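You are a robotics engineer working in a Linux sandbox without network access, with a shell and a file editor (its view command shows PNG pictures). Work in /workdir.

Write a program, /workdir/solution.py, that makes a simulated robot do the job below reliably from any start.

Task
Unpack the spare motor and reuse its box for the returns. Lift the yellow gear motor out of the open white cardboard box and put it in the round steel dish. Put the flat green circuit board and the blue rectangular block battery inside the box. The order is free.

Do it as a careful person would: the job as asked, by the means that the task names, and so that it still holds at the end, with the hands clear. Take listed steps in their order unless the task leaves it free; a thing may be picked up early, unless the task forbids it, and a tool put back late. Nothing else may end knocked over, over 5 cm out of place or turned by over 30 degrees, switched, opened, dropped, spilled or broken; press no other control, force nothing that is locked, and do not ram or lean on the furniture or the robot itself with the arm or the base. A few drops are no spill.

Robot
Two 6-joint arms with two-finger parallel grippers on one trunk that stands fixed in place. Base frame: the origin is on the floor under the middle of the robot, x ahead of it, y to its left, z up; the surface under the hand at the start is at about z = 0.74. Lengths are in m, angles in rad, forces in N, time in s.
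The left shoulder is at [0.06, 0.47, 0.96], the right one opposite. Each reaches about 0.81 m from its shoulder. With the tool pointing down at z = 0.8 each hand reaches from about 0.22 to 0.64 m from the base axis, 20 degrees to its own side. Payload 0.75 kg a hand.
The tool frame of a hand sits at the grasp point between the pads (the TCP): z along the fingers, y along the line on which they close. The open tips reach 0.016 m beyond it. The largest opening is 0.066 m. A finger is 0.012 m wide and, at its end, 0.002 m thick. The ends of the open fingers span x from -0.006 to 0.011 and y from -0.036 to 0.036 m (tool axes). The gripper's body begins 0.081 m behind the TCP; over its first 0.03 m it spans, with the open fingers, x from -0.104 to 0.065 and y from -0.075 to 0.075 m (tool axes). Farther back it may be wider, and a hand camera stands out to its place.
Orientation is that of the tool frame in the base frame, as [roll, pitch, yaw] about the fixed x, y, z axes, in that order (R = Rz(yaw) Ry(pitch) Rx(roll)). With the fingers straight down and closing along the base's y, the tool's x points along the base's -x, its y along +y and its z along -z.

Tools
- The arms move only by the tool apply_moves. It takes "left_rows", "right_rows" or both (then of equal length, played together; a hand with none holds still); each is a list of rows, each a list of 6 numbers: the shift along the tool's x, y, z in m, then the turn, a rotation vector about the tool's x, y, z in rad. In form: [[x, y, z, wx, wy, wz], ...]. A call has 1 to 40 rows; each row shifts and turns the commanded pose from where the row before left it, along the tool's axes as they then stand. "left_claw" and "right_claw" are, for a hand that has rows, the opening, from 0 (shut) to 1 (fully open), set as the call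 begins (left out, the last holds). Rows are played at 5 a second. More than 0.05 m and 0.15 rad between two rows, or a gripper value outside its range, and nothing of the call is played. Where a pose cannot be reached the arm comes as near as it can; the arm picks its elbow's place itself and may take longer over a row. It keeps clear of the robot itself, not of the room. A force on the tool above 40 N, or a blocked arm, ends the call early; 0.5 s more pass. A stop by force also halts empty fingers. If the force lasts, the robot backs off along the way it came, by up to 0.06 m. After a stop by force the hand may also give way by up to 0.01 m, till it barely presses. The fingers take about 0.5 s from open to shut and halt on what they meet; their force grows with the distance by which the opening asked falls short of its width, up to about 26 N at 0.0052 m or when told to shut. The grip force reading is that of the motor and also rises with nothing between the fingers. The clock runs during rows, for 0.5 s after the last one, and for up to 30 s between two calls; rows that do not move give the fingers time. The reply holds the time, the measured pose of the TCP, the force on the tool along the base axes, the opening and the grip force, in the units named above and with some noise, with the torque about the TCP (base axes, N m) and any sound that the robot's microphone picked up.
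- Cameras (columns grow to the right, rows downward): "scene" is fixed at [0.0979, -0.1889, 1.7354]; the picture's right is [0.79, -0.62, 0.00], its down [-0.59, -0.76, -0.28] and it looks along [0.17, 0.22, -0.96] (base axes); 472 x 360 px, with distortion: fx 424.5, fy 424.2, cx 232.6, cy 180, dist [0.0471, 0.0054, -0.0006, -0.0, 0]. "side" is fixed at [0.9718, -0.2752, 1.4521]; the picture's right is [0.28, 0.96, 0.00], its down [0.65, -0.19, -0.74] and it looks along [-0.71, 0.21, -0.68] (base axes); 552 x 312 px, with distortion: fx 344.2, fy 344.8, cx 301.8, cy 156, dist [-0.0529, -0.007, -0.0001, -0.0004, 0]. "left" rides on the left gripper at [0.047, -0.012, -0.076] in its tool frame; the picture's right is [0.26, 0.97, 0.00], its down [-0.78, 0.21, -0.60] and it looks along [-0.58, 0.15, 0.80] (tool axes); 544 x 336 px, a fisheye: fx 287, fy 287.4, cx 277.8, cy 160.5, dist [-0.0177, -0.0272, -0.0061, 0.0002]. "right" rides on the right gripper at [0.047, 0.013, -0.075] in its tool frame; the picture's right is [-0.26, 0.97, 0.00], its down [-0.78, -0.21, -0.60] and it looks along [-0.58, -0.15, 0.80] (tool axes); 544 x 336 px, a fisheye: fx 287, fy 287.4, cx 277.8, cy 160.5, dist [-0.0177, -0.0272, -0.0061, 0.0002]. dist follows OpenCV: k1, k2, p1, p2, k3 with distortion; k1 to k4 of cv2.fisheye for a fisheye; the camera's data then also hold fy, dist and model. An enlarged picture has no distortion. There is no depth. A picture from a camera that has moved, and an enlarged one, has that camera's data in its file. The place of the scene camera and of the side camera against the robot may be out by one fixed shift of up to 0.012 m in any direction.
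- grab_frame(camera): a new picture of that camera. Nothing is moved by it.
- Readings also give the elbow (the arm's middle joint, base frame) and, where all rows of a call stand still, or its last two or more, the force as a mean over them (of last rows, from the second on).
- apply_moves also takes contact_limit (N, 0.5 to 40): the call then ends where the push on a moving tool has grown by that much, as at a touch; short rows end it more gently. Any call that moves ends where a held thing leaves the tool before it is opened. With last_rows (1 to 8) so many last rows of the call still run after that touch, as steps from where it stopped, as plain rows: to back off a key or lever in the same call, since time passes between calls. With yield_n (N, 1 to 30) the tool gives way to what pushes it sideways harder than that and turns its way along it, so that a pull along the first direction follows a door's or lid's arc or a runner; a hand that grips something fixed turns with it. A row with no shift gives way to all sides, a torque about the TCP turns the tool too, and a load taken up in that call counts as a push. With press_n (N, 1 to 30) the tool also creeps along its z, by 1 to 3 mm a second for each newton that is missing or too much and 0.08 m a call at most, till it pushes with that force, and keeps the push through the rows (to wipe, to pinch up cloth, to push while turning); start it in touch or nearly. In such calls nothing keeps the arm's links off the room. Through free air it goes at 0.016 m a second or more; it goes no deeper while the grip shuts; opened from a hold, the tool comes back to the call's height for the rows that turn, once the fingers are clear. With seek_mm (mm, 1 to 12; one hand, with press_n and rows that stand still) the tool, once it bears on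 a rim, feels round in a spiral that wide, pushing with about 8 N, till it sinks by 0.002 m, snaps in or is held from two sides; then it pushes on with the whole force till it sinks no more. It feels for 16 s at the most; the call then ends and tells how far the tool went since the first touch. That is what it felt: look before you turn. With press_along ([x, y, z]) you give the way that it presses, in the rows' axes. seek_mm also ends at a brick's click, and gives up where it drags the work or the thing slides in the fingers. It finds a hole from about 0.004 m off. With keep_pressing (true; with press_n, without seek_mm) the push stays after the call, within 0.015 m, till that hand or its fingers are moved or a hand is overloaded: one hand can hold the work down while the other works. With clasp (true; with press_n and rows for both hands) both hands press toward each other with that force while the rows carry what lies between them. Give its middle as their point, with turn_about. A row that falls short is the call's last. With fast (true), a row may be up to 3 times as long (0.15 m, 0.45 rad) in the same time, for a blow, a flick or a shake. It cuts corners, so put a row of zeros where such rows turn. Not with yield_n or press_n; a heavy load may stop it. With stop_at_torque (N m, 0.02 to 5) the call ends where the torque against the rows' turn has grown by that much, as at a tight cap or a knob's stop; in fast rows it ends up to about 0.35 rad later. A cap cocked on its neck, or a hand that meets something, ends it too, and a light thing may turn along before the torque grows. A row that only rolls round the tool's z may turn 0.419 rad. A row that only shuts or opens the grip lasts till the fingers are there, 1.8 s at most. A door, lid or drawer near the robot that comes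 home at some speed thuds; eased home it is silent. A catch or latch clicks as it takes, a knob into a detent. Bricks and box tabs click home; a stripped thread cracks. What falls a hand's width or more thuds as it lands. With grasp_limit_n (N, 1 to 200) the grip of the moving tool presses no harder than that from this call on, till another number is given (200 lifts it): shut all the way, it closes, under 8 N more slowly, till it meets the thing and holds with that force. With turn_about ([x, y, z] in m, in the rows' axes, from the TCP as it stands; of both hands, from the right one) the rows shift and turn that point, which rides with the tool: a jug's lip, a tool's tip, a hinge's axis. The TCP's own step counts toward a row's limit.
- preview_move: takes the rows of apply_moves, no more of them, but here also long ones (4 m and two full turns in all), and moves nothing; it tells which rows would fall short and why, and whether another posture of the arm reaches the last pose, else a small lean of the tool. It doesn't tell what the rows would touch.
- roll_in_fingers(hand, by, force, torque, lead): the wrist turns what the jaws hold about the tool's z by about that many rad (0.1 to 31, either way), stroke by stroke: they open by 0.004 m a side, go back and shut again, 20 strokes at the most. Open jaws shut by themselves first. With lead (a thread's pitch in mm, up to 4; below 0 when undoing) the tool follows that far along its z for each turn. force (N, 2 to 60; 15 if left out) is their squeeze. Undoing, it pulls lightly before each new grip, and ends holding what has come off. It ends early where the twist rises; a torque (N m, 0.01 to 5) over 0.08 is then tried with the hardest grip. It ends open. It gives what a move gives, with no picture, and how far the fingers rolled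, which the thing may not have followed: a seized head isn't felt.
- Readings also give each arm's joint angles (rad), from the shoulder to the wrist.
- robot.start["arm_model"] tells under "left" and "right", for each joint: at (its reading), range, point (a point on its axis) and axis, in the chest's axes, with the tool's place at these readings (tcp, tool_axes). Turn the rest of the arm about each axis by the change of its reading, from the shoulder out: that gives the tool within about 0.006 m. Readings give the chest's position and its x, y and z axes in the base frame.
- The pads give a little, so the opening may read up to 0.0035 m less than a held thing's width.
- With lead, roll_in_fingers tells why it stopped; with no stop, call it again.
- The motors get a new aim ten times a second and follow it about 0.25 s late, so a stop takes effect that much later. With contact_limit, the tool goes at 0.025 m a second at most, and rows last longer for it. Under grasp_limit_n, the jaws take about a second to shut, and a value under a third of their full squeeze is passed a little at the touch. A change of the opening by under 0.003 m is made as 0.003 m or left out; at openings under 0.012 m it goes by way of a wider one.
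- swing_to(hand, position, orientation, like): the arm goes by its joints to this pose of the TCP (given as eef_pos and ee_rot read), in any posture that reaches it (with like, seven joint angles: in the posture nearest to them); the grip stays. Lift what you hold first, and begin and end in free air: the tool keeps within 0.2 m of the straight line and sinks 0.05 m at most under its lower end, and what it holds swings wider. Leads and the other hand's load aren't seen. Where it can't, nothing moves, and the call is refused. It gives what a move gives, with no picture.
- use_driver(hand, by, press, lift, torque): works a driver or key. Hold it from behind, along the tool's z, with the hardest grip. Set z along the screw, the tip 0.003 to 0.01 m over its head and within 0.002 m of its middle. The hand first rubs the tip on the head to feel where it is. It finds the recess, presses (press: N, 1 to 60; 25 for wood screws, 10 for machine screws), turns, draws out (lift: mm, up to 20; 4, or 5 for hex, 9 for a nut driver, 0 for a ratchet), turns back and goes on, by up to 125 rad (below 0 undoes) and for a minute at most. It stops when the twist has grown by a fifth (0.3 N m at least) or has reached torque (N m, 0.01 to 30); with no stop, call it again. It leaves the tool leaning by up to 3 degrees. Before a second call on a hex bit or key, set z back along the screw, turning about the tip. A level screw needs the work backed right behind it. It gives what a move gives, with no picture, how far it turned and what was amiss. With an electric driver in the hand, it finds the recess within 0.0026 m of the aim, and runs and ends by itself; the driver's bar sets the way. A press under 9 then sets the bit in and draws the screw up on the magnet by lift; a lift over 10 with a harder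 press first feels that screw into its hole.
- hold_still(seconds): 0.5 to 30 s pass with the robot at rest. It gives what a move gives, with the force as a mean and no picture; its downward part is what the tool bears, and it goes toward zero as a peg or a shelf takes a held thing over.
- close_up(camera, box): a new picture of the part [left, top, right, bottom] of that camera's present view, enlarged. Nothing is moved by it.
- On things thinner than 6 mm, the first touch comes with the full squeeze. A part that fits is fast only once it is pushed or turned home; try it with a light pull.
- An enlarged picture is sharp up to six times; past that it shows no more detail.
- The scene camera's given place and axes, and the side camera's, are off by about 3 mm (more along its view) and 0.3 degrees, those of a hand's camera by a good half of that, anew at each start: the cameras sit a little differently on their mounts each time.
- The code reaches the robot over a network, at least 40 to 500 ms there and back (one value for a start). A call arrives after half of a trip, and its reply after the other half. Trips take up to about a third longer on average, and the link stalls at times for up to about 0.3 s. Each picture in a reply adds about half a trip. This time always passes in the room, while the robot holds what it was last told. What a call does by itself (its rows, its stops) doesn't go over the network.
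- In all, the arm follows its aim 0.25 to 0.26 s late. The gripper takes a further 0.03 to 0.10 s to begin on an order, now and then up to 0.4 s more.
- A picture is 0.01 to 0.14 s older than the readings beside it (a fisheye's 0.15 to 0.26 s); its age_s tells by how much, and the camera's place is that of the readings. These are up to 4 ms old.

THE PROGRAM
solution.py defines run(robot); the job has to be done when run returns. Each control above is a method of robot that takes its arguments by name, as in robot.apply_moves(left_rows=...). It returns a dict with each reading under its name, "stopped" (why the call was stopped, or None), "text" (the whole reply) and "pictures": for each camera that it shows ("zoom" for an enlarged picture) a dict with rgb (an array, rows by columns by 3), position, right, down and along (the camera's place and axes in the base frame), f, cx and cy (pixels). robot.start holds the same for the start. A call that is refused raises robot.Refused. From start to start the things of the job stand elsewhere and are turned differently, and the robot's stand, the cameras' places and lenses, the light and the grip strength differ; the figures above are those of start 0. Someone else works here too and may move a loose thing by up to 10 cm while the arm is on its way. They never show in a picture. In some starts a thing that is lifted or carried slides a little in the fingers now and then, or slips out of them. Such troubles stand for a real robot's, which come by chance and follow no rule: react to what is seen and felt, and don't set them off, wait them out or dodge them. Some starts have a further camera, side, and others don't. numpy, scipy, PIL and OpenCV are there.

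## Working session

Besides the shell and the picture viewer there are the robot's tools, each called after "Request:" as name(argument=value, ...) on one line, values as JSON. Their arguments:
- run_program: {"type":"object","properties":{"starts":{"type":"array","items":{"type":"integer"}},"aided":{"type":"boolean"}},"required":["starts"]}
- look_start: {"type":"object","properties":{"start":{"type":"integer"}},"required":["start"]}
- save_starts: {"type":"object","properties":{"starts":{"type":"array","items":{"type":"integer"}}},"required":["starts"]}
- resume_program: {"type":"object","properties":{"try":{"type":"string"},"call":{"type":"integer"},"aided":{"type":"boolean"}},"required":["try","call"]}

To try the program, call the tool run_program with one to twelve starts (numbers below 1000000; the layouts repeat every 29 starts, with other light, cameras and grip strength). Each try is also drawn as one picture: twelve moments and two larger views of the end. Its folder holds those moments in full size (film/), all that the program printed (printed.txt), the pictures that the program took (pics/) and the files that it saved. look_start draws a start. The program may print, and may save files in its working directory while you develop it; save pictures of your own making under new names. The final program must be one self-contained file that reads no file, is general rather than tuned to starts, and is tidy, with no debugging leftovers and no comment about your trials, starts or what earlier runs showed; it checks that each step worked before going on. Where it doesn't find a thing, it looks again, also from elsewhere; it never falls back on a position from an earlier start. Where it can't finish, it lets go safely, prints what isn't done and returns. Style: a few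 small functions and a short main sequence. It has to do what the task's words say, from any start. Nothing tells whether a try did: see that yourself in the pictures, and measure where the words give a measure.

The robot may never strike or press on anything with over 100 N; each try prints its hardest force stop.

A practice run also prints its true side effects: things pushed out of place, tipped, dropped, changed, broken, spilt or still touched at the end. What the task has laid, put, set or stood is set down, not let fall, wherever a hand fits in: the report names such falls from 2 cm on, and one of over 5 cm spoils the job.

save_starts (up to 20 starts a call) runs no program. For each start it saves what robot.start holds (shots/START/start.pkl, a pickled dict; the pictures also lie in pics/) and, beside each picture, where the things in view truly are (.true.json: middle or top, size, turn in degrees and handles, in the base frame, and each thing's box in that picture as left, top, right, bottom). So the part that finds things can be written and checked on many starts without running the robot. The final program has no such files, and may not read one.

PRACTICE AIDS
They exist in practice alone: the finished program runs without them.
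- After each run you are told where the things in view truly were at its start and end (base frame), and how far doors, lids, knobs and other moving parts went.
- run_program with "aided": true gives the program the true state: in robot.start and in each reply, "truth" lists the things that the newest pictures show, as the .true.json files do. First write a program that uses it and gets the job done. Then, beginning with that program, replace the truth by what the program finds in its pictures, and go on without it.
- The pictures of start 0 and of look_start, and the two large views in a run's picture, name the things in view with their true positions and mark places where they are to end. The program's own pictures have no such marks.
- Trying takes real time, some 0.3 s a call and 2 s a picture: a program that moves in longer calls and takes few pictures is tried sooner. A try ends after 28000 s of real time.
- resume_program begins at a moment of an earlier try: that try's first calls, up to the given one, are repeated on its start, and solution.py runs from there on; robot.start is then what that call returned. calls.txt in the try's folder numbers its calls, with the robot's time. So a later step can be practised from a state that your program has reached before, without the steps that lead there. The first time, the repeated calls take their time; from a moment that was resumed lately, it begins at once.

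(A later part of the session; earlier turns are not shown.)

Request:
run_program(starts=[184,167,169,170,171,146,148,152,153,156,159,162], aided=true)

```text
start 184: the program ran to its end; ended at 227 s after 155 calls; force stops 0; side effects: none; picture: runs/041_start184/film.png
truly, at the start (base frame, m): gear motor middle [0.401, 0.008, 0.766], turned -163.0 degrees; parts dish top [0.36, 0.177, 0.754], turned -82.0 degrees; blinker kit board middle [0.532, -0.031, 0.746], turned -128.0 degrees; spares box middle [0.404, 0.007, 0.788], turned -163.0 degrees; block battery middle [0.421, -0.216, 0.764], turned 137.0 degrees; steel parts dish middle [0.36, 0.177, 0.761], turned -82.0 degrees; foam pad middle [0.404, 0.007, 0.748], turned -163.0 degrees; soldering iron middle [0.606, 0.136, 0.78], turned -90.0 degrees; iron stand middle [0.605, 0.122, 0.763], turned -90.0 degrees; supply lead plug middle [0.613, 0.369, 0.768], turned -90.0 degrees; LED lamp board middle [0.605, 0.35, 0.749], turned -90.0 degrees
truly, at the end (base frame, m): gear motor middle [0.358, 0.186, 0.766], turned -128.0 degrees; parts dish top [0.36, 0.177, 0.754], turned -82.0 degrees; blinker kit board middle [0.418, 0.016, 0.755], turned -71.0 degrees; spares box middle [0.412, 0.01, 0.788], turned -160.0 degrees; block battery middle [0.409, 0.019, 0.785], turned -70.0 degrees; spares box lid middle [0.43, -0.5, 0.744], turned -90.0 degrees; microfibre cloth middle [0.439, 0.657, 0.761], its own corners [[0.484, 0.761, 0.743], [0.52, 0.645, 0.743], [0.389, 0.528, 0.743], [0.439, 0.717, 0.804]], 28% lying open; motor axle middle [0.334, 0.188, 0.763], turned to -0.0 degrees (shut 0.0, open 360.0)
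truly, parts that move: motor axle turns from 0 (shut) to 360 (open) degrees: -0 at the start, -0 to -0 on the way, -0 at the end

start 167: the program ran to its end; ended at 229 s after 150 calls; force stops 0; side effects: none; picture: runs/041_start167/film.png
truly, at the start (base frame, m): gear motor middle [0.294, 0.183, 0.766], turned -29.0 degrees; parts dish top [0.281, 0.455, 0.754], turned 102.0 degrees; blinker kit board middle [0.586, 0.193, 0.746], turned 92.0 degrees; spares box middle [0.293, 0.186, 0.788], turned -29.0 degrees; block battery middle [0.329, -0.162, 0.764], turned 135.0 degrees; push switch middle [0.52, -0.429, 0.777], turned 7.0 degrees; push switch middle [0.534, -0.436, 0.775], turned -90.0 degrees; push switch bin middle [0.52, -0.427, 0.765], turned -90.0 degrees; display bin middle [0.56, -0.481, 0.765], turned -90.0 degrees; brass potentiometer bin middle [0.56, -0.427, 0.765], turned -90.0 degrees; front corner bin middle [0.54, -0.561, 0.765], turned -90.0 degrees; front case latch middle [0.567, -0.393, 0.765], turned to 178.0 degrees (shut 0.0, open 178.0); blue socket jumper wire middle [0.591, -0.559, 0.778]; display module middle [0.571, -0.481, 0.747], turned -90.0 degrees; red pin jumper wire middle [0.574, -0.579, 0.767]; blue socket jumper wire middle [0.599, -0.566, 0.776]
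truly, at the end (base frame, m): gear motor middle [0.289, 0.457, 0.766], turned 76.0 degrees; parts dish top [0.281, 0.455, 0.754], turned 102.0 degrees; blinker kit board middle [0.297, 0.187, 0.753], turned 68.0 degrees; spares box middle [0.291, 0.189, 0.788], turned -28.0 degrees; block battery middle [0.264, 0.201, 0.76], turned 62.0 degrees; steel parts dish middle [0.281, 0.455, 0.761], turned 102.0 degrees; soldering iron middle [0.456, 0.386, 0.78], turned -90.0 degrees; push switch middle [0.507, -0.428, 0.779], turned -180.0 degrees; switch plunger middle [0.507, -0.42, 0.779], slid to -0.0 (shut 0.0, open 0.002); spares box lid middle [0.28, -0.25, 0.744], turned -90.0 degrees; push switch middle [0.508, -0.444, 0.774], turned 118.0 degrees; switch plunger middle [0.509, -0.436, 0.774], slid to -0.0 (shut 0.0, open 0.002); push switch middle [0.507, -0.408, 0.774], turned -1.0 degrees; iron stand middle [0.455, 0.372, 0.763], turned -90.0 degrees; push switch middle [0.515, -0.42, 0.774], turned -9.0 degrees; push switch middle [0.52, -0.429, 0.777], turned 7.0 degrees
truly, parts that move: front case latch turns from 0 (shut) to 178 (open) degrees: 178 at the start, 178 to 178 on the way, 178 at the end; switch plunger slides from 0 (shut) to 2 (open) mm: -0 at the start, -0 to -0 on the way, -0 at the end; motor axle turns from 0 (shut) to 360 (open) degrees: -0 at the start, -0 to -0 on the way, -0 at the end; meter dial turns from 0 (shut) to 270 (open) degrees: 0 at the start, 0 to 0 on the way, 0 at the end; voltage dial turns from 0 (shut) to 270 (open) degrees: 0 at the start, 0 to 0 on the way, 0 at the end; supply power key slides from 0 (shut) to 2 (open) mm: -0 at the start, -0 to -0 on the way, -0 at the end; fan power key slides from 0 (shut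) to 2 (open) mm: -0 at the start, -0 to -0 on the way, -0 at the end; heat dial turns from 0 (shut) to 270 (open) degrees: 0 at the start, 0 to 0 on the way, 0 at the end

start 169: the program ran to its end; ended at 214 s after 155 calls; force stops 0; side effects: none; picture: runs/041_start169/film.png
truly, at the start (base frame, m): gear motor middle [0.274, -0.102, 0.766], turned -170.0 degrees; parts dish top [0.352, 0.117, 0.754], turned -23.0 degrees; blinker kit board middle [0.605, -0.173, 0.746], turned 175.0 degrees; spares box middle [0.277, -0.104, 0.788], turned -170.0 degrees; block battery middle [0.318, -0.372, 0.764], turned -49.0 degrees; steel parts dish middle [0.352, 0.117, 0.761], turned -23.0 degrees; motor axle middle [0.258, -0.085, 0.763], turned to -0.0 degrees (shut 0.0, open 360.0); black test lead plug middle [0.56, -0.48, 0.779], turned -90.0 degrees; foam pad middle [0.277, -0.104, 0.748], turned -170.0 degrees; red test lead plug middle [0.56, -0.51, 0.779], turned -90.0 degrees; soldering iron middle [0.506, 0.036, 0.78], turned -90.0 degrees; red test lead middle [0.49, -0.494, 0.746]; red probe middle [0.478, -0.315, 0.745], turned -90.0 degrees; black test lead middle [0.552, -0.428, 0.746]; black probe middle [0.52, -0.315, 0.745], turned -90.0 degrees; meter dial middle [0.61, -0.495, 0.778], turned to 0.0 degrees (shut 0.0, open 270.0)
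truly, at the end (base frame, m): gear motor middle [0.348, 0.117, 0.766], turned -123.0 degrees; parts dish top [0.352, 0.117, 0.754], turned -23.0 degrees; blinker kit board middle [0.272, -0.105, 0.753], turned -81.0 degrees; spares box middle [0.278, -0.104, 0.788], turned -169.0 degrees; block battery middle [0.308, -0.101, 0.759], turned 102.0 degrees; microfibre cloth middle [0.339, 0.558, 0.761], its own corners [[0.384, 0.661, 0.743], [0.42, 0.545, 0.743], [0.289, 0.428, 0.743], [0.339, 0.617, 0.804]], 28% lying open; spares box lid middle [0.33, -0.6, 0.744], turned -90.0 degrees; red test lead middle [0.49, -0.494, 0.746]; nail brush middle [0.5, 0.42, 0.757], turned -80.0 degrees; black test lead plug middle [0.56, -0.48, 0.779], turned -90.0 degrees; red probe middle [0.478, -0.315, 0.745], turned -90.0 degrees; red test lead plug middle [0.56, -0.51, 0.779], turned -90.0 degrees; black test lead middle [0.552, -0.428, 0.746]; supply lead plug middle [0.513, 0.269, 0.768], turned -90.0 degrees; black probe middle [0.52, -0.315, 0.745], turned -90.0 degrees
truly, parts that move: motor axle turns from 0 (shut) to 360 (open) degrees: -0 at the start, -0 to -0 on the way, -0 at the end; meter dial turns from 0 (shut) to 270 (open) degrees: 0 at the start, 0 to 0 on the way, 0 at the end; voltage dial turns from 0 (shut) to 270 (open) degrees: 0 at the start, 0 to 0 on the way, 0 at the end; supply power key slides from 0 (shut) to 2 (open) mm: -0 at the start, -0 to -0 on the way, -0 at the end

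start 170: the program ran to its end; ended at 374 s after 216 calls; force stops 0; side effects: none; picture: runs/041_start170/film.png
truly, at the start (base frame, m): gear motor middle [0.293, 0.131, 0.766], turned 74.0 degrees; parts dish top [0.342, 0.37, 0.754], turned -105.0 degrees; blinker kit board middle [0.639, 0.149, 0.746], turned -10.0 degrees; spares box middle [0.29, 0.129, 0.788], turned 74.0 degrees; block battery middle [0.314, -0.197, 0.764], turned -10.0 degrees; foam pad middle [0.29, 0.129, 0.748], turned 74.0 degrees; red probe middle [0.478, -0.015, 0.745], turned -90.0 degrees; steel parts dish middle [0.342, 0.37, 0.761], turned -105.0 degrees; black probe middle [0.52, -0.015, 0.745], turned -90.0 degrees; green rechargeable cell middle [0.496, 0.1, 0.748], turned -90.0 degrees; soldering iron middle [0.506, 0.336, 0.78], turned -90.0 degrees; orange rechargeable cell middle [0.511, 0.1, 0.748], turned -90.0 degrees; blue rechargeable cell middle [0.526, 0.1, 0.748], turned -90.0 degrees; cell tray middle [0.52, 0.1, 0.744], turned -90.0 degrees; red test lead middle [0.49, -0.194, 0.746]; purple rechargeable cell middle [0.541, 0.1, 0.748], turned -90.0 degrees
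truly, at the end (base frame, m): gear motor middle [0.351, 0.373, 0.766], turned 74.0 degrees; parts dish top [0.342, 0.37, 0.754], turned -105.0 degrees; blinker kit board middle [0.296, 0.137, 0.753], turned -21.0 degrees; spares box middle [0.29, 0.128, 0.788], turned 74.0 degrees; block battery middle [0.279, 0.102, 0.759], turned 163.0 degrees; steel parts dish middle [0.342, 0.37, 0.761], turned -105.0 degrees; spares box lid middle [0.33, -0.3, 0.744], turned -90.0 degrees; soldering iron middle [0.506, 0.336, 0.78], turned -90.0 degrees; supply lead plug middle [0.513, 0.569, 0.768], turned -90.0 degrees; LED lamp board middle [0.505, 0.55, 0.749], turned -90.0 degrees; iron stand middle [0.505, 0.322, 0.763], turned -90.0 degrees
truly, parts that move: switch plunger slides from 0 (shut) to 2 (open) mm: -0 at the start, -0 to -0 on the way, -0 at the end; motor axle turns from 0 (shut) to 360 (open) degrees: -0 at the start, -0 to -0 on the way, -0 at the end; meter dial turns from 0 (shut) to 270 (open) degrees: 0 at the start, 0 to 0 on the way, 0 at the end; fan power key slides from 0 (shut) to 2 (open) mm: -0 at the start, -0 to -0 on the way, -0 at the end; fan rotor turns from 0 (shut) to 360 (open) degrees: 0 at the start, 0 to 0 on the way, 0 at the end
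Trouble: the circuit board doesn't show where it was.

start 171: the program ran to its end; ended at 265 s after 150 calls; force stops 0; side effects: none; picture: runs/041_start171/film.png
truly, at the start (base frame, m): gear motor middle [0.339, -0.055, 0.766], turned 70.0 degrees; parts dish top [0.285, 0.129, 0.754], turned 131.0 degrees; blinker kit board middle [0.52, -0.035, 0.746], turned -90.0 degrees; spares box middle [0.336, -0.057, 0.788], turned 70.0 degrees; block battery middle [0.226, -0.278, 0.764], turned -116.0 degrees; steel parts dish middle [0.285, 0.129, 0.761], turned 131.0 degrees; foam pad middle [0.336, -0.057, 0.748], turned 70.0 degrees; soldering iron middle [0.456, 0.136, 0.78], turned -90.0 degrees; red probe middle [0.428, -0.215, 0.745], turned -90.0 degrees; green rechargeable cell middle [0.446, -0.1, 0.748], turned -90.0 degrees; iron stand middle [0.455, 0.122, 0.763], turned -90.0 degrees; orange rechargeable cell middle [0.461, -0.1, 0.748], turned -90.0 degrees; blue rechargeable cell middle [0.476, -0.1, 0.748], turned -90.0 degrees; black probe middle [0.47, -0.215, 0.745], turned -90.0 degrees; cell tray middle [0.47, -0.1, 0.744], turned -90.0 degrees; purple rechargeable cell middle [0.491, -0.1, 0.748], turned -90.0 degrees
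truly, at the end (base frame, m): gear motor middle [0.29, 0.13, 0.766], turned 43.0 degrees; parts dish top [0.285, 0.129, 0.754], turned 131.0 degrees; blinker kit board middle [0.337, -0.056, 0.756], turned 156.0 degrees; spares box middle [0.335, -0.057, 0.788], turned 70.0 degrees; block battery middle [0.33, -0.063, 0.785], turned -20.0 degrees; spares box lid middle [0.28, -0.5, 0.744], turned -90.0 degrees; microfibre cloth middle [0.289, 0.658, 0.761], its own corners [[0.334, 0.761, 0.743], [0.37, 0.645, 0.743], [0.239, 0.528, 0.743], [0.289, 0.717, 0.804]], 28% lying open; nail brush middle [0.45, 0.52, 0.757], turned -80.0 degrees; red test lead middle [0.44, -0.394, 0.746]; supply lead plug middle [0.463, 0.369, 0.768], turned -90.0 degrees; red test lead plug middle [0.51, -0.41, 0.779], turned -90.0 degrees; black test lead plug middle [0.51, -0.38, 0.779], turned -90.0 degrees; LED lamp board middle [0.455, 0.35, 0.749], turned -90.0 degrees; cross screwdriver middle [0.525, 0.5, 0.755], turned -86.0 degrees; push switch middle [0.507, -0.658, 0.774], turned -1.0 degrees; meter dial middle [0.56, -0.395, 0.778], turned to 0.0 degrees (shut 0.0, open 270.0)
truly, parts that move: meter dial turns from 0 (shut) to 270 (open) degrees: 0 at the start, 0 to 0 on the way, 0 at the end; voltage dial turns from 0 (shut) to 270 (open) degrees: 0 at the start, 0 to 0 on the way, 0 at the end; heat dial turns from 0 (shut) to 270 (open) degrees: 0 at the start, 0 to 0 on the way, 0 at the end; motor axle turns from 0 (shut) to 360 (open) degrees: -0 at the start, -0 to -0 on the way, -0 at the end; fan power key slides from 0 (shut) to 2 (open) mm: -0 at the start, -0 to -0 on the way, -0 at the end

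start 146: the program ran to its end; ended at 256 s after 173 calls; force stops 0; side effects: none; picture: runs/041_start146/film.png
truly, at the start (base frame, m): gear motor middle [0.373, 0.009, 0.766], turned 19.0 degrees; parts dish top [0.342, 0.34, 0.754], turned -94.0 degrees; blinker kit board middle [0.618, 0.055, 0.746], turned 28.0 degrees; spares box middle [0.37, 0.01, 0.788], turned 19.0 degrees; block battery middle [0.387, -0.262, 0.764], turned -138.0 degrees; foam pad middle [0.37, 0.01, 0.748], turned 19.0 degrees; red probe middle [0.478, -0.115, 0.745], turned -90.0 degrees; green rechargeable cell middle [0.496, 0.0, 0.748], turned -90.0 degrees; black probe middle [0.52, -0.115, 0.745], turned -90.0 degrees; orange rechargeable cell middle [0.511, 0.0, 0.748], turned -90.0 degrees; blue rechargeable cell middle [0.526, 0.0, 0.748], turned -90.0 degrees; cell tray middle [0.52, 0.0, 0.744], turned -90.0 degrees; purple rechargeable cell middle [0.541, 0.0, 0.748], turned -90.0 degrees; steel parts dish middle [0.342, 0.34, 0.761], turned -94.0 degrees; soldering iron middle [0.506, 0.236, 0.78], turned -90.0 degrees; red test lead middle [0.49, -0.294, 0.746]
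truly, at the end (base frame, m): gear motor middle [0.353, 0.345, 0.766], turned 69.0 degrees; parts dish top [0.342, 0.34, 0.754], turned -94.0 degrees; blinker kit board middle [0.374, 0.009, 0.756], turned -74.0 degrees; spares box middle [0.371, 0.011, 0.788], turned 19.0 degrees; block battery middle [0.361, 0.016, 0.784], turned -71.0 degrees; spares box lid middle [0.33, -0.4, 0.744], turned -90.0 degrees; steel parts dish middle [0.342, 0.34, 0.761], turned -94.0 degrees; supply lead plug middle [0.513, 0.469, 0.768], turned -90.0 degrees; LED lamp board middle [0.505, 0.45, 0.749], turned -90.0 degrees; nail brush middle [0.5, 0.62, 0.757], turned -80.0 degrees; microfibre cloth middle [0.339, 0.758, 0.761], its own corners [[0.384, 0.861, 0.743], [0.42, 0.745, 0.743], [0.289, 0.628, 0.743], [0.339, 0.817, 0.804]], 28% lying open; red test lead middle [0.49, -0.294, 0.746]; soldering iron middle [0.506, 0.236, 0.78], turned -90.0 degrees
truly, parts that move: switch plunger slides from 0 (shut) to 2 (open) mm: -0 at the start, -0 to -0 on the way, -0 at the end; meter dial turns from 0 (shut) to 270 (open) degrees: 0 at the start, 0 to 0 on the way, 0 at the end; motor axle turns from 0 (shut) to 360 (open) degrees: -0 at the start, -0 to -0 on the way, -0 at the end; voltage dial turns from 0 (shut) to 270 (open) degrees: 0 at the start, 0 to 0 on the way, 0 at the end; supply power key slides from 0 (shut) to 2 (open) mm: -0 at the start, -0 to -0 on the way, -0 at the end; heat dial turns from 0 (shut) to 270 (open) degrees: 0 at the start, 0 to 0 on the way, 0 at the end; fan power key slides from 0 (shut) to 2 (open) mm: -0 at the start, -0 to -0 on the way, -0 at the end; fan rotor turns from 0 (shut) to 360 (open) degrees: 0 at the start, 0 to 0 on the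 way, 0 at the end

start 148: the program ran to its end; ended at 430 s after 241 calls; force stops 0; side effects: none; picture: runs/041_start148/film.png
truly, at the start (base frame, m): gear motor middle [0.323, -0.001, 0.766], turned -1.0 degrees; parts dish top [0.303, 0.241, 0.754], turned -83.0 degrees; blinker kit board middle [0.611, -0.053, 0.746], turned 73.0 degrees; spares box middle [0.32, 0.001, 0.788], turned -1.0 degrees; block battery middle [0.344, -0.254, 0.764], turned -87.0 degrees; steel parts dish middle [0.303, 0.241, 0.761], turned -83.0 degrees; soldering iron middle [0.506, 0.136, 0.78], turned -90.0 degrees; foam pad middle [0.32, 0.001, 0.748], turned -1.0 degrees; iron stand middle [0.505, 0.122, 0.763], turned -90.0 degrees; tin of brass wool middle [0.59, 0.115, 0.755], turned -90.0 degrees; supply lead plug middle [0.513, 0.369, 0.768], turned -90.0 degrees; iron cord middle [0.583, 0.225, 0.751]; LED lamp board middle [0.505, 0.35, 0.749], turned -90.0 degrees; reel of solder middle [0.607, 0.05, 0.755], turned 150.0 degrees; green rechargeable cell middle [0.496, -0.1, 0.748], turned -90.0 degrees; supply lead middle [0.582, 0.34, 0.76]
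truly, at the end (base frame, m): gear motor middle [0.315, 0.24, 0.766], turned 52.0 degrees; parts dish top [0.303, 0.241, 0.754], turned -83.0 degrees; blinker kit board middle [0.326, 0.005, 0.753], turned 90.0 degrees; spares box middle [0.321, 0.001, 0.788], turned -1.0 degrees; block battery middle [0.291, 0.001, 0.76], turned -89.0 degrees; spares box lid middle [0.33, -0.5, 0.744], turned -90.0 degrees; microfibre cloth middle [0.339, 0.658, 0.761], its own corners [[0.384, 0.761, 0.743], [0.42, 0.645, 0.743], [0.289, 0.528, 0.743], [0.339, 0.717, 0.804]], 28% lying open; steel parts dish middle [0.303, 0.241, 0.761], turned -83.0 degrees; nail brush middle [0.5, 0.52, 0.757], turned -80.0 degrees; supply lead plug middle [0.513, 0.369, 0.768], turned -90.0 degrees; red test lead middle [0.49, -0.394, 0.746]; LED lamp board middle [0.505, 0.35, 0.749], turned -90.0 degrees; red test lead plug middle [0.56, -0.41, 0.779], turned -90.0 degrees; black test lead plug middle [0.56, -0.38, 0.779], turned -90.0 degrees
truly, parts that move: voltage dial turns from 0 (shut) to 270 (open) degrees: 0 at the start, 0 to 0 on the way, 0 at the end; motor axle turns from 0 (shut) to 360 (open) degrees: -0 at the start, -0 to -0 on the way, -0 at the end; meter dial turns from 0 (shut) to 270 (open) degrees: 0 at the start, 0 to 0 on the way, 0 at the end; heat dial turns from 0 (shut) to 270 (open) degrees: 0 at the start, 0 to 0 on the way, 0 at the end; station power key slides from 0 (shut) to 2 (open) mm: -0 at the start, -0 to -0 on the way, -0 at the end; supply power key slides from 0 (shut) to 2 (open) mm: -0 at the start, -0 to -0 on the way, -0 at the end
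Trouble: the circuit board doesn't show where it was.
Trouble: the circuit board doesn't show where it was.

start 152: the program ran to its end; ended at 243 s after 174 calls; force stops 0; side effects: none; picture: runs/041_start152/film.png
truly, at the start (base frame, m): gear motor middle [0.309, -0.092, 0.766], turned -154.0 degrees; parts dish top [0.263, 0.114, 0.754], turned 178.0 degrees; blinker kit board middle [0.599, -0.091, 0.746], turned -10.0 degrees; spares box middle [0.312, -0.093, 0.788], turned -154.0 degrees; block battery middle [0.249, -0.245, 0.764], turned 64.0 degrees; steel parts dish middle [0.263, 0.114, 0.761], turned 178.0 degrees; soldering iron middle [0.456, 0.086, 0.78], turned -90.0 degrees; iron stand middle [0.455, 0.072, 0.763], turned -90.0 degrees; foam pad middle [0.312, -0.093, 0.748], turned -154.0 degrees; red probe middle [0.428, -0.265, 0.745], turned -90.0 degrees; tin of brass wool middle [0.54, 0.065, 0.755], turned -90.0 degrees; black probe middle [0.47, -0.265, 0.745], turned -90.0 degrees; iron cord middle [0.533, 0.175, 0.751]; supply lead plug middle [0.463, 0.319, 0.768], turned -90.0 degrees; green rechargeable cell middle [0.446, -0.15, 0.748], turned -90.0 degrees; black test lead plug middle [0.51, -0.43, 0.779], turned -90.0 degrees
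truly, at the end (base frame, m): gear motor middle [0.265, 0.117, 0.766], turned 80.0 degrees; parts dish top [0.263, 0.113, 0.754], turned 177.0 degrees; blinker kit board middle [0.308, -0.093, 0.753], turned 118.0 degrees; spares box middle [0.312, -0.094, 0.788], turned -155.0 degrees; block battery middle [0.338, -0.078, 0.76], turned 118.0 degrees; spares box lid middle [0.28, -0.55, 0.744], turned -90.0 degrees; microfibre cloth middle [0.289, 0.608, 0.761], its own corners [[0.334, 0.711, 0.743], [0.37, 0.595, 0.743], [0.239, 0.478, 0.743], [0.289, 0.667, 0.804]], 28% lying open; nail brush middle [0.45, 0.47, 0.757], turned -80.0 degrees; red test lead middle [0.44, -0.444, 0.746]; red test lead plug middle [0.51, -0.46, 0.779], turned -90.0 degrees; black test lead plug middle [0.51, -0.43, 0.779], turned -90.0 degrees; supply lead plug middle [0.463, 0.319, 0.768], turned -90.0 degrees; LED lamp board middle [0.455, 0.3, 0.749], turned -90.0 degrees; black test lead middle [0.502, -0.378, 0.746]; cross screwdriver middle [0.525, 0.45, 0.755], turned -86.0 degrees; red probe middle [0.428, -0.265, 0.745], turned -90.0 degrees
truly, parts that move: voltage dial turns from 0 (shut) to 270 (open) degrees: 0 at the start, 0 to 0 on the way, 0 at the end; station power key slides from 0 (shut) to 2 (open) mm: -0 at the start, -0 to -0 on the way, -0 at the end; supply power key slides from 0 (shut) to 2 (open) mm: -0 at the start, -0 to -0 on the way, -0 at the end; motor axle turns from 0 (shut) to 360 (open) degrees: -0 at the start, -0 to -0 on the way, -0 at the end; fan rotor turns from 0 (shut) to 360 (open) degrees: 0 at the start, 0 to 0 on the way, 0 at the end; fan power key slides from 0 (shut) to 2 (open) mm: -0 at the start, -0 to -0 on the way, -0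 at the end; heat dial turns from 0 (shut) to 270 (open) degrees: 0 at the start, 0 to 0 on the way, 0 at the end

start 153: the program ran to its end; ended at 306 s after 174 calls; force stops 0; side effects: none; picture: runs/041_start153/film.png
truly, at the start (base frame, m): gear motor middle [0.317, -0.064, 0.766], turned -161.0 degrees; parts dish top [0.287, 0.143, 0.754], turned 69.0 degrees; blinker kit board middle [0.621, -0.062, 0.746], turned 163.0 degrees; spares box middle [0.32, -0.065, 0.788], turned -161.0 degrees; block battery middle [0.411, -0.326, 0.764], turned -106.0 degrees; steel parts dish middle [0.287, 0.143, 0.761], turned 69.0 degrees; foam pad middle [0.32, -0.065, 0.748], turned -161.0 degrees; soldering iron middle [0.506, 0.136, 0.78], turned -90.0 degrees; iron stand middle [0.505, 0.122, 0.763], turned -90.0 degrees; green rechargeable cell middle [0.496, -0.1, 0.748], turned -90.0 degrees; orange rechargeable cell middle [0.511, -0.1, 0.748], turned -90.0 degrees; red probe middle [0.478, -0.215, 0.745], turned -90.0 degrees; blue rechargeable cell middle [0.526, -0.1, 0.748], turned -90.0 degrees; cell tray middle [0.52, -0.1, 0.744], turned -90.0 degrees; purple rechargeable cell middle [0.541, -0.1, 0.748], turned -90.0 degrees; black probe middle [0.52, -0.215, 0.745], turned -90.0 degrees
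truly, at the end (base frame, m): gear motor middle [0.282, 0.151, 0.766], turned -147.0 degrees; parts dish top [0.287, 0.143, 0.754], turned 69.0 degrees; blinker kit board middle [0.328, -0.056, 0.753], turned -70.0 degrees; spares box middle [0.318, -0.062, 0.788], turned -160.0 degrees; block battery middle [0.291, -0.072, 0.758], turned -63.0 degrees; spares box lid middle [0.33, -0.5, 0.744], turned -90.0 degrees; microfibre cloth middle [0.339, 0.658, 0.761], its own corners [[0.384, 0.761, 0.743], [0.42, 0.645, 0.743], [0.289, 0.528, 0.743], [0.339, 0.717, 0.804]], 28% lying open; nail brush middle [0.5, 0.52, 0.757], turned -80.0 degrees; red test lead middle [0.49, -0.394, 0.746]; supply lead plug middle [0.513, 0.369, 0.768], turned -90.0 degrees; red test lead plug middle [0.56, -0.41, 0.779], turned -90.0 degrees; LED lamp board middle [0.505, 0.35, 0.749], turned -90.0 degrees; black test lead plug middle [0.56, -0.38, 0.779], turned -90.0 degrees; motor axle middle [0.261, 0.161, 0.763], turned to -0.0 degrees (shut 0.0, open 360.0)
truly, parts that move: voltage dial turns from 0 (shut) to 270 (open) degrees: 0 at the start, 0 to 0 on the way, 0 at the end; motor axle turns from 0 (shut) to 360 (open) degrees: -0 at the start, -0 to -0 on the way, -0 at the end; meter dial turns from 0 (shut) to 270 (open) degrees: 0 at the start, 0 to 0 on the way, 0 at the end

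start 156: the program ran to its end; ended at 725 s after 298 calls; force stops 0; side effects: spares box was pushed out of place; picture: runs/041_start156/film.png
truly, at the start (base frame, m): gear motor middle [0.373, -0.022, 0.766], turned 33.0 degrees; parts dish top [0.282, 0.245, 0.754], turned -71.0 degrees; blinker kit board middle [0.57, 0.015, 0.746], turned -90.0 degrees; spares box middle [0.37, -0.022, 0.788], turned 33.0 degrees; block battery middle [0.367, -0.196, 0.764], turned 0.0 degrees; steel parts dish middle [0.282, 0.245, 0.761], turned -71.0 degrees; soldering iron middle [0.506, 0.186, 0.78], turned -90.0 degrees; iron stand middle [0.505, 0.172, 0.763], turned -90.0 degrees; foam pad middle [0.37, -0.022, 0.748], turned 33.0 degrees; red probe middle [0.478, -0.165, 0.745], turned -90.0 degrees; black probe middle [0.52, -0.165, 0.745], turned -90.0 degrees; green rechargeable cell middle [0.496, -0.05, 0.748], turned -90.0 degrees; tin of brass wool middle [0.59, 0.165, 0.755], turned -90.0 degrees; orange rechargeable cell middle [0.511, -0.05, 0.748], turned -90.0 degrees; blue rechargeable cell middle [0.526, -0.05, 0.748], turned -90.0 degrees; cell tray middle [0.52, -0.05, 0.744], turned -90.0 degrees
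truly, at the end (base frame, m): gear motor middle [0.261, 0.244, 0.773], turned 35.0 degrees; parts dish top [0.282, 0.245, 0.754], turned -72.0 degrees; blinker kit board middle [0.57, 0.015, 0.746], turned -90.0 degrees; spares box middle [0.282, 0.256, 0.819], turned 36.0 degrees; block battery middle [0.367, -0.196, 0.764], turned 0.0 degrees; spares box lid middle [0.33, -0.45, 0.744], turned -90.0 degrees; foam pad middle [0.294, 0.261, 0.78], turned 37.0 degrees; microfibre cloth middle [0.339, 0.708, 0.761], its own corners [[0.384, 0.811, 0.743], [0.42, 0.695, 0.743], [0.289, 0.578, 0.743], [0.339, 0.767, 0.804]], 28% lying open; steel parts dish middle [0.282, 0.245, 0.761], turned -72.0 degrees; supply lead plug middle [0.513, 0.419, 0.768], turned -90.0 degrees; nail brush middle [0.5, 0.57, 0.757], turned -80.0 degrees; red test lead middle [0.49, -0.344, 0.746]; LED lamp board middle [0.505, 0.4, 0.749], turned -90.0 degrees; red test lead plug middle [0.56, -0.36, 0.779], turned -90.0 degrees; black test lead plug middle [0.56, -0.33, 0.779], turned -90.0 degrees
truly, parts that move: meter dial turns from 0 (shut) to 270 (open) degrees: 0 at the start, 0 to 0 on the way, 0 at the end; motor axle turns from 0 (shut) to 360 (open) degrees: -0 at the start, -0 to -0 on the way, 0 at the end
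Trouble: the motor slipped out of the fingers.
Trouble: the fingers missed the motor.
Trouble: the box can't be found.
Trouble: the box can't be found.
Trouble: the box can't be found.
Trouble: the box can't be found.
Trouble: the box can't be found.
Trouble: the box can't be found.
Trouble: the box can't be found.
Trouble: the box can't be found.
Trouble: the box can't be found.
Trouble: the box can't be found.
Trouble: the box can't be found.
Not done: the motor isn't in the dish.
Not done: the circuit board isn't in the box.
Not done: the battery isn't in the box.

start 159: the program ran to its end; ended at 532 s after 392 calls; force stops 0; side effects: none; picture: runs/041_start159/film.png
truly, at the start (base frame, m): gear motor middle [0.415, 0.061, 0.766], turned 90.0 degrees; parts dish top [0.312, 0.313, 0.754], turned 38.0 degrees; blinker kit board middle [0.614, 0.044, 0.746], turned -91.0 degrees; spares box middle [0.413, 0.058, 0.788], turned 90.0 degrees; block battery middle [0.301, -0.257, 0.764], turned -53.0 degrees; soldering iron middle [0.506, 0.236, 0.78], turned -90.0 degrees; steel parts dish middle [0.312, 0.313, 0.761], turned 38.0 degrees; foam pad middle [0.413, 0.058, 0.748], turned 90.0 degrees; iron stand middle [0.505, 0.222, 0.763], turned -90.0 degrees; tin of brass wool middle [0.59, 0.215, 0.755], turned -90.0 degrees; green rechargeable cell middle [0.496, 0.0, 0.748], turned -90.0 degrees; red probe middle [0.478, -0.115, 0.745], turned -90.0 degrees; orange rechargeable cell middle [0.511, 0.0, 0.748], turned -90.0 degrees; reel of solder middle [0.607, 0.15, 0.755], turned 150.0 degrees; blue rechargeable cell middle [0.526, 0.0, 0.748], turned -90.0 degrees; cell tray middle [0.52, 0.0, 0.744], turned -90.0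 degrees
truly, at the end (base frame, m): gear motor middle [0.325, 0.312, 0.766], turned 50.0 degrees; parts dish top [0.312, 0.313, 0.754], turned 38.0 degrees; blinker kit board middle [0.562, 0.228, 0.758], turned 77.0 degrees; spares box middle [0.413, 0.058, 0.788], turned 90.0 degrees; block battery middle [0.421, 0.064, 0.778], turned 0.0 degrees; spares box lid middle [0.33, -0.4, 0.744], turned -90.0 degrees; steel parts dish middle [0.312, 0.313, 0.761], turned 38.0 degrees; motor axle middle [0.348, 0.308, 0.763], turned to -0.0 degrees (shut 0.0, open 360.0); supply lead plug middle [0.513, 0.469, 0.768], turned -90.0 degrees; LED lamp board middle [0.505, 0.45, 0.749], turned -90.0 degrees; nail brush middle [0.5, 0.62, 0.757], turned -80.0 degrees; microfibre cloth middle [0.339, 0.758, 0.761], its own corners [[0.384, 0.861, 0.743], [0.42, 0.745, 0.743], [0.289, 0.628, 0.743], [0.339, 0.817, 0.804]], 28% lying open; push switch middle [0.557, -0.578, 0.779], turned -180.0 degrees; soldering iron middle [0.506, 0.236, 0.78], turned -90.0 degrees; red test lead middle [0.49, -0.294, 0.746]; push switch middle [0.558, -0.594, 0.774], turned 118.0 degrees
truly, parts that move: switch plunger slides from 0 (shut) to 2 (open) mm: -0 at the start, -0 to -0 on the way, -0 at the end; motor axle turns from 0 (shut) to 360 (open) degrees: -0 at the start, -0 to -0 on the way, -0 at the end; meter dial turns from 0 (shut) to 270 (open) degrees: 0 at the start, 0 to 0 on the way, 0 at the end; heat dial turns from 0 (shut) to 270 (open) degrees: 0 at the start, 0 to 0 on the way, 0 at the end; fan power key slides from 0 (shut) to 2 (open) mm: -0 at the start, -0 to -0 on the way, -0 at the end; station power key slides from 0 (shut) to 2 (open) mm: -0 at the start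, -0 to -0 on the way, -0 at the end; fan rotor turns from 0 (shut) to 360 (open) degrees: 0 at the start, 0 to 0 on the way, 0 at the end; voltage dial turns from 0 (shut) to 270 (open) degrees: 0 at the start, 0 to 0 on the way, 0 at the end
Trouble: the circuit board slipped out of the fingers.
Trouble: the circuit board doesn't show where it was.
Trouble: the circuit board doesn't show where it was.
Trouble: something is in the hand's way.
Trouble: the circuit board doesn't show where it was.
Trouble: the circuit board doesn't show where it was.
Trouble: something is in the hand's way.
Trouble: the circuit board doesn't show where it was.
Trouble: the circuit board doesn't show where it was.
Trouble: something is in the hand's way.
Trouble: the circuit board doesn't show where it was.
Trouble: the circuit board doesn't show where it was.
Trouble: the circuit board doesn't show where it was.
Not done: the circuit board isn't in the box.

start 162: the program ran to its end; ended at 275 s after 196 calls; force stops 0; side effects: none; picture: runs/041_start162/film.png
truly, at the start (base frame, m): gear motor middle [0.385, -0.141, 0.766], turned 74.0 degrees; parts dish top [0.305, 0.137, 0.754], turned 15.0 degrees; blinker kit board middle [0.604, -0.058, 0.746], turned 102.0 degrees; spares box middle [0.382, -0.143, 0.788], turned 74.0 degrees; block battery middle [0.282, -0.295, 0.764], turned 74.0 degrees; steel parts dish middle [0.305, 0.137, 0.761], turned 15.0 degrees; soldering iron middle [0.506, 0.136, 0.78], turned -90.0 degrees; foam pad middle [0.382, -0.143, 0.748], turned 74.0 degrees; green rechargeable cell middle [0.496, -0.1, 0.748], turned -90.0 degrees; iron stand middle [0.505, 0.122, 0.763], turned -90.0 degrees; orange rechargeable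 cell middle [0.511, -0.1, 0.748], turned -90.0 degrees; blue rechargeable cell middle [0.526, -0.1, 0.748], turned -90.0 degrees; cell tray middle [0.52, -0.1, 0.744], turned -90.0 degrees; purple rechargeable cell middle [0.541, -0.1, 0.748], turned -90.0 degrees; tin of brass wool middle [0.59, 0.115, 0.755], turned -90.0 degrees; reel of solder middle [0.607, 0.05, 0.755], turned 150.0 degrees
truly, at the end (base frame, m): gear motor middle [0.311, 0.136, 0.766], turned 71.0 degrees; parts dish top [0.305, 0.137, 0.754], turned 15.0 degrees; blinker kit board middle [0.385, -0.134, 0.753], turned -18.0 degrees; spares box middle [0.381, -0.143, 0.788], turned 74.0 degrees; block battery middle [0.372, -0.17, 0.758], turned -17.0 degrees; spares box lid middle [0.33, -0.5, 0.744], turned -90.0 degrees; microfibre cloth middle [0.339, 0.658, 0.761], its own corners [[0.384, 0.761, 0.743], [0.42, 0.645, 0.743], [0.289, 0.528, 0.743], [0.339, 0.717, 0.804]], 28% lying open; nail brush middle [0.5, 0.52, 0.757], turned -80.0 degrees; supply lead plug middle [0.513, 0.369, 0.768], turned -90.0 degrees; red test lead middle [0.49, -0.394, 0.746]; LED lamp board middle [0.505, 0.35, 0.749], turned -90.0 degrees; red test lead plug middle [0.56, -0.41, 0.779], turned -90.0 degrees; black test lead plug middle [0.56, -0.38, 0.779], turned -90.0 degrees
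truly, parts that move: voltage dial turns from 0 (shut) to 270 (open) degrees: 0 at the start, 0 to 0 on the way, 0 at the end; heat dial turns from 0 (shut) to 270 (open) degrees: 0 at the start, 0 to 0 on the way, 0 at the end; motor axle turns from 0 (shut) to 360 (open) degrees: -0 at the start, -0 to -0 on the way, -0 at the end; fan power key slides from 0 (shut) to 2 (open) mm: -0 at the start, -0 to -0 on the way, -0 at the end
```

```bash
cd /workdir/dev; python3 ev.py 041_start156 | cut -c1-200; python3 ev.py 041_start159 | cut -c1-200; sed -n '/gripped motor/,/box can/p' ../runs/041_start156/dbg.txt | grep -v 'elsewhere\|look\|err\|rim\|locate box\|locate dish' | cut -c1-170 | head -90
```

```text
041_start156 299
  hold motor@37 w27.0 f28 rel[ 6.  4. 11.]: 40:[ 7.  5. 25.] t16 end 41 4s SLIP
  moved motor calls 70 71 by 23mm 0deg to [0.33, -0.04, 0.78] 0 hand 30>49mm
  moved box calls 70 71 by 23mm 0deg to [0.364, -0.026, 0.814] 0 hand 22>22mm
  moved motor calls 71 72 by 24mm 0deg to [0.334, -0.038, 0.804] 0 hand 30>53mm
  moved box calls 71 72 by 25mm 0deg to [0.368, -0.024, 0.839] 0 hand 22>19mm
  moved motor calls 72 73 by 29mm 0deg to [0.34, -0.036, 0.832] 1 hand 31>57mm
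  moved box calls 72 73 by 29mm -1deg to [0.373, -0.022, 0.867] 1 hand 22>20mm
  moved motor calls 73 74 by 33mm 0deg to [0.345, -0.036, 0.865] 4 hand 31>60mm
  moved box calls 73 74 by 32mm 0deg to [0.378, -0.021, 0.899] 4 hand 22>23mm
  moved motor calls 74 75 by 543mm 57deg to [0.258, 0.467, 1.051] 8 hand 30>574mm
  moved box calls 74 75 by 565mm 58deg to [0.264, 0.498, 1.09] 8 hand 22>555mm
  moved motor calls 75 82 by 211mm 41deg to [0.322, 0.308, 0.928] 11 hand 35>185mm
  moved box calls 75 82 by 209mm 40deg to [0.307, 0.333, 0.969] 11 hand 21>231mm
  moved motor calls 82 84 by 156mm -155deg to [0.314, 0.154, 0.904] 11 hand 33>161mm
  END {'motor': ([0.261, 0.244, 0.773], 21), 'board': ([0.57, 0.015, 0.746], 0), 'box': ([0.282, 0.256, 0.819], 21), 'batt': ([0.367, -0.196, 0.764], 0), 'dish': ([0.282, 0.245, 0.761], 0)}
041_start159 393
  hold motor@42 w21.5 f33 rel[-1. -9.  7.]: 45:[-1. -8. 12.] t9 48:[-9. -8. 12.] t7 50:[-9. -4. 13.] t8 end 63 26s 
  moved board calls 78 79 by 5mm 0deg to [0.618, 0.041, 0.746] 0 hand 15>15mm
  moved board calls 79 80 by 36mm 15deg to [0.586, 0.057, 0.746] 0 hand 15>39mm
  moved board calls 81 82 by 6mm 1deg to [0.58, 0.06, 0.746] 0 hand 24>24mm
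  hold board@101 w49.0 f33 rel[-3. -1. 13.]: 103:[ 2. -1. 17.] t16 end 107 7s SLIP
  hold batt@363 w16.4 f33 rel[ 6. -1.  7.]: 366:[ 7. -1. 19.] t7 369:[ 3.  4. 22.] t19 end 385 26s 
  END {'motor': ([0.325, 0.312, 0.766], 0), 'board': ([0.562, 0.228, 0.758], 18), 'box': ([0.413, 0.058, 0.788], 0), 'batt': ([0.421, 0.064, 0.778], 0), 'dish': ([0.312, 0.313, 0.761], 0)}
  gripped motor 0.027
      39 left to [ 0.369 -0.036  0.801] miss [-0.3  0.5 -1.6 -0.1 -0.2 -0. ] [6.9, -10.2, -7.6] 0.027 0.562
      40 left to [ 0.367 -0.033  0.839] miss [-1.   0.6 -3.4  0.5  0.3 -0.1] [0.5, -1.3, -8.3] 0.0282 0.561
  call 41 stopped in row 1 (left hand): the held thing left the tool; the commanded pose is now the measured one ['stopped in row 1 (left hand): the held thing left the t
TROUBLE 41 the motor slipped out of the fingers
      44 left to [ 0.365 -0.032  0.866] miss [-1.4  1.3 -3.7  0.1  0.2 -0.1] [-0.1, -1.9, -8.1] 0.0301 0.567
      45 left to [ 0.364 -0.031  0.879] miss [-0.6  0.4 -0.4  0.2  0.3 -0.1] [1.5, -2.0, -7.5] 0.0301 0.568
      46 left to [0.25 0.47 1.08] miss [-4.5  4.3 -3.4 -3.3 -0.5  0.4] [2.6, -2.3, -7.0] 0.0659 0.37
   locate motor [((0.9), [0.339, -0.054], 'box'), ((0.17), [0.503, -0.061], None)]
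ways motor [((8.7), 'left', None), ((14.6), 'right', None), ((14.7), 'right', None), ((15.4), 'left', None)]
      53 left to [ 0.356 -0.006  0.909] miss [ 3.1  3.7  2.2  1.  -1.3  0.2] [-9.3, 13.3, -0.4] 0.0659 0.568
   locate motor [((0.8), [0.335, -0.048], 'box')]
  grasp 8.9 [-0.0041 -0.0132  0.0173]
      55 left to [ 0.354 -0.012  0.887] miss [ 0.2  1.4 -0.4  0.3  0.1 -0.2] [-13.7, 20.0, -0.7] 0.0659 0.571
   locate motor [((0.81), [0.335, -0.049], 'box')]
  grasp 9.2 [-0.0063 -0.0139  0.0174]
      58 left to [ 0.363 -0.024  0.884] miss [-2.9 -0.1 -0.6  0.3  0.2  0.2] [-12.9, 16.4, -0.1] 0.0499 0.574
      59 left to [ 0.36  -0.025  0.87 ] miss [ 1.5 -1.6  0.  -0.5 -0.1 -0.1] [-16.9, 22.9, -1.1] 0.0499 0.577
      60 left to [ 0.358 -0.026  0.856] miss [ 1.2  0.4  0.6 -0.   0.1 -0.1] [-8.9, 12.9, 1.1] 0.0499 0.577
      61 left to [ 0.356 -0.028  0.843] miss [ 1.3 -1.2  3.6 -0.3 -0.2 -0.1] [1.9, -2.8, 3.6] 0.0499 0.574
      62 left to [ 0.353 -0.029  0.829] miss [-0.1 -0.1 -0.  -0.1 -0.1 -0.2] [2.0, -2.9, 5.4] 0.0499 0.575
      63 left to [ 0.351 -0.03   0.816] miss [-1.2  2.  -3.2  0.5  0.2  0.3] [-8.6, 13.9, 3.9] 0.0499 0.576
      64 left to [ 0.348 -0.031  0.802] miss [ 1.2 -0.   0.9 -0.  -0.   0.1] [-7.0, 10.5, 3.9] 0.0499 0.575
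      65 left to [ 0.346 -0.032  0.789] miss [ 1.2 -1.2  1.4 -0.3 -0.3  0.1] [1.3, -2.7, 4.8] 0.0499 0.573
      66 left to [ 0.343 -0.033  0.775] miss [ 0.2 -0.3  1.9  0.1  0.  -0.1] [1.9, -1.2, 8.0] 0.0499 0.573
  call 67 stopped in row 3 (left hand): the force on the tool changed by as much as was asked; the commanded pose now lies on the row's line, as far along as the tool got
  gripped motor 0.0
TROUBLE 69 the fingers missed the motor
      71 left to [ 0.344 -0.034  0.803] miss [-0.2 -0.3  0.7 -0.5 -0.1  0.1] [1.2, -1.9, -8.1] 0.0502 0.575
      72 left to [ 0.349 -0.032  0.829] miss [-1.  -0.1 -1.7  0.2  0.3  0.3] [4.8, -8.0, -7.5] 0.0502 0.575
      73 left to [ 0.353 -0.03   0.856] miss [-0.1 -0.3 -0.6  0.1  0.3 -0.3] [2.4, -4.8, -8.8] 0.0502 0.577
      74 left to [ 0.358 -0.028  0.883] miss [-0.4 -2.2  4.6 -0.4 -0.5 -0.1] [17.7, -27.7, -1.8] 0.0502 0.577
      75 left to [0.25 0.47 1.08] miss [-1.8  5.3 -3.2 -3.1  0.2 -0.1] [3.8, 0.4, -8.5] 0.0506 0.37
   locate motor [((0.17), [0.503, -0.061], None)]
   inside motor 0.0
      82 left to [0.3  0.3  0.95] miss [ 0.5  5.4  5.   0.8 -1.   0.3] [-8.9, 7.0, -2.5] 0.0507 0.343
   locate motor []
   inside motor 0.0
      84 left to [0.33 0.14 0.93] miss [ 2.5 -0.1  0.9  0.1 -0.1  0.1] [-5.9, 7.6, -0.2] 0.0507 0.45
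   locate motor []
   inside motor 0.0
      86 left to [0.4  0.17 0.93] miss [-1.4 -2.   0.1  0.1  0.  -0.5] [-5.9, 5.8, 0.3] 0.0509 0.476
   locate motor []
   inside motor 0.0
      88 left to [0.256 0.263 0.918] miss [ 1.4 -0.9 -5.7  0.7  0.5  0.7] [10.6, -10.3, -3.7] 0.0509 0.318
   locate motor []
   inside motor 0.0
      91 left to [0.25 0.47 1.08] miss [-1.1  2.5 -4.8 -1.4  0.2 -0.3] [2.6, -2.0, -7.2] 0.0658 0.369
      92 right to [ 0.3  -0.3   0.95] miss [-4.7 -3.7  0.7 -0.2  0.2 -0.1] [-9.3, -8.8, -2.1] 0.0659 0.355
   locate motor []
   inside motor 0.0
      94 right to [ 0.33 -0.14  0.93] miss [ 3.5  1.3  0.  -0.3 -0.1 -0.2] [-11.5, -15.3, -3.6] 0.0659 0.467
   locate motor []
   inside motor 0.0
      96 right to [ 0.4  -0.17  0.93] miss [-2.3  1.3 -0.2 -0.1 -0.2  0.8] [-14.3, -12.5, -2.4] 0.0659 0.492
   locate motor [((0.16), [0.554, 0.012], None)]
   inside motor 0.0
TROUBLE 97 the box can't be found
```

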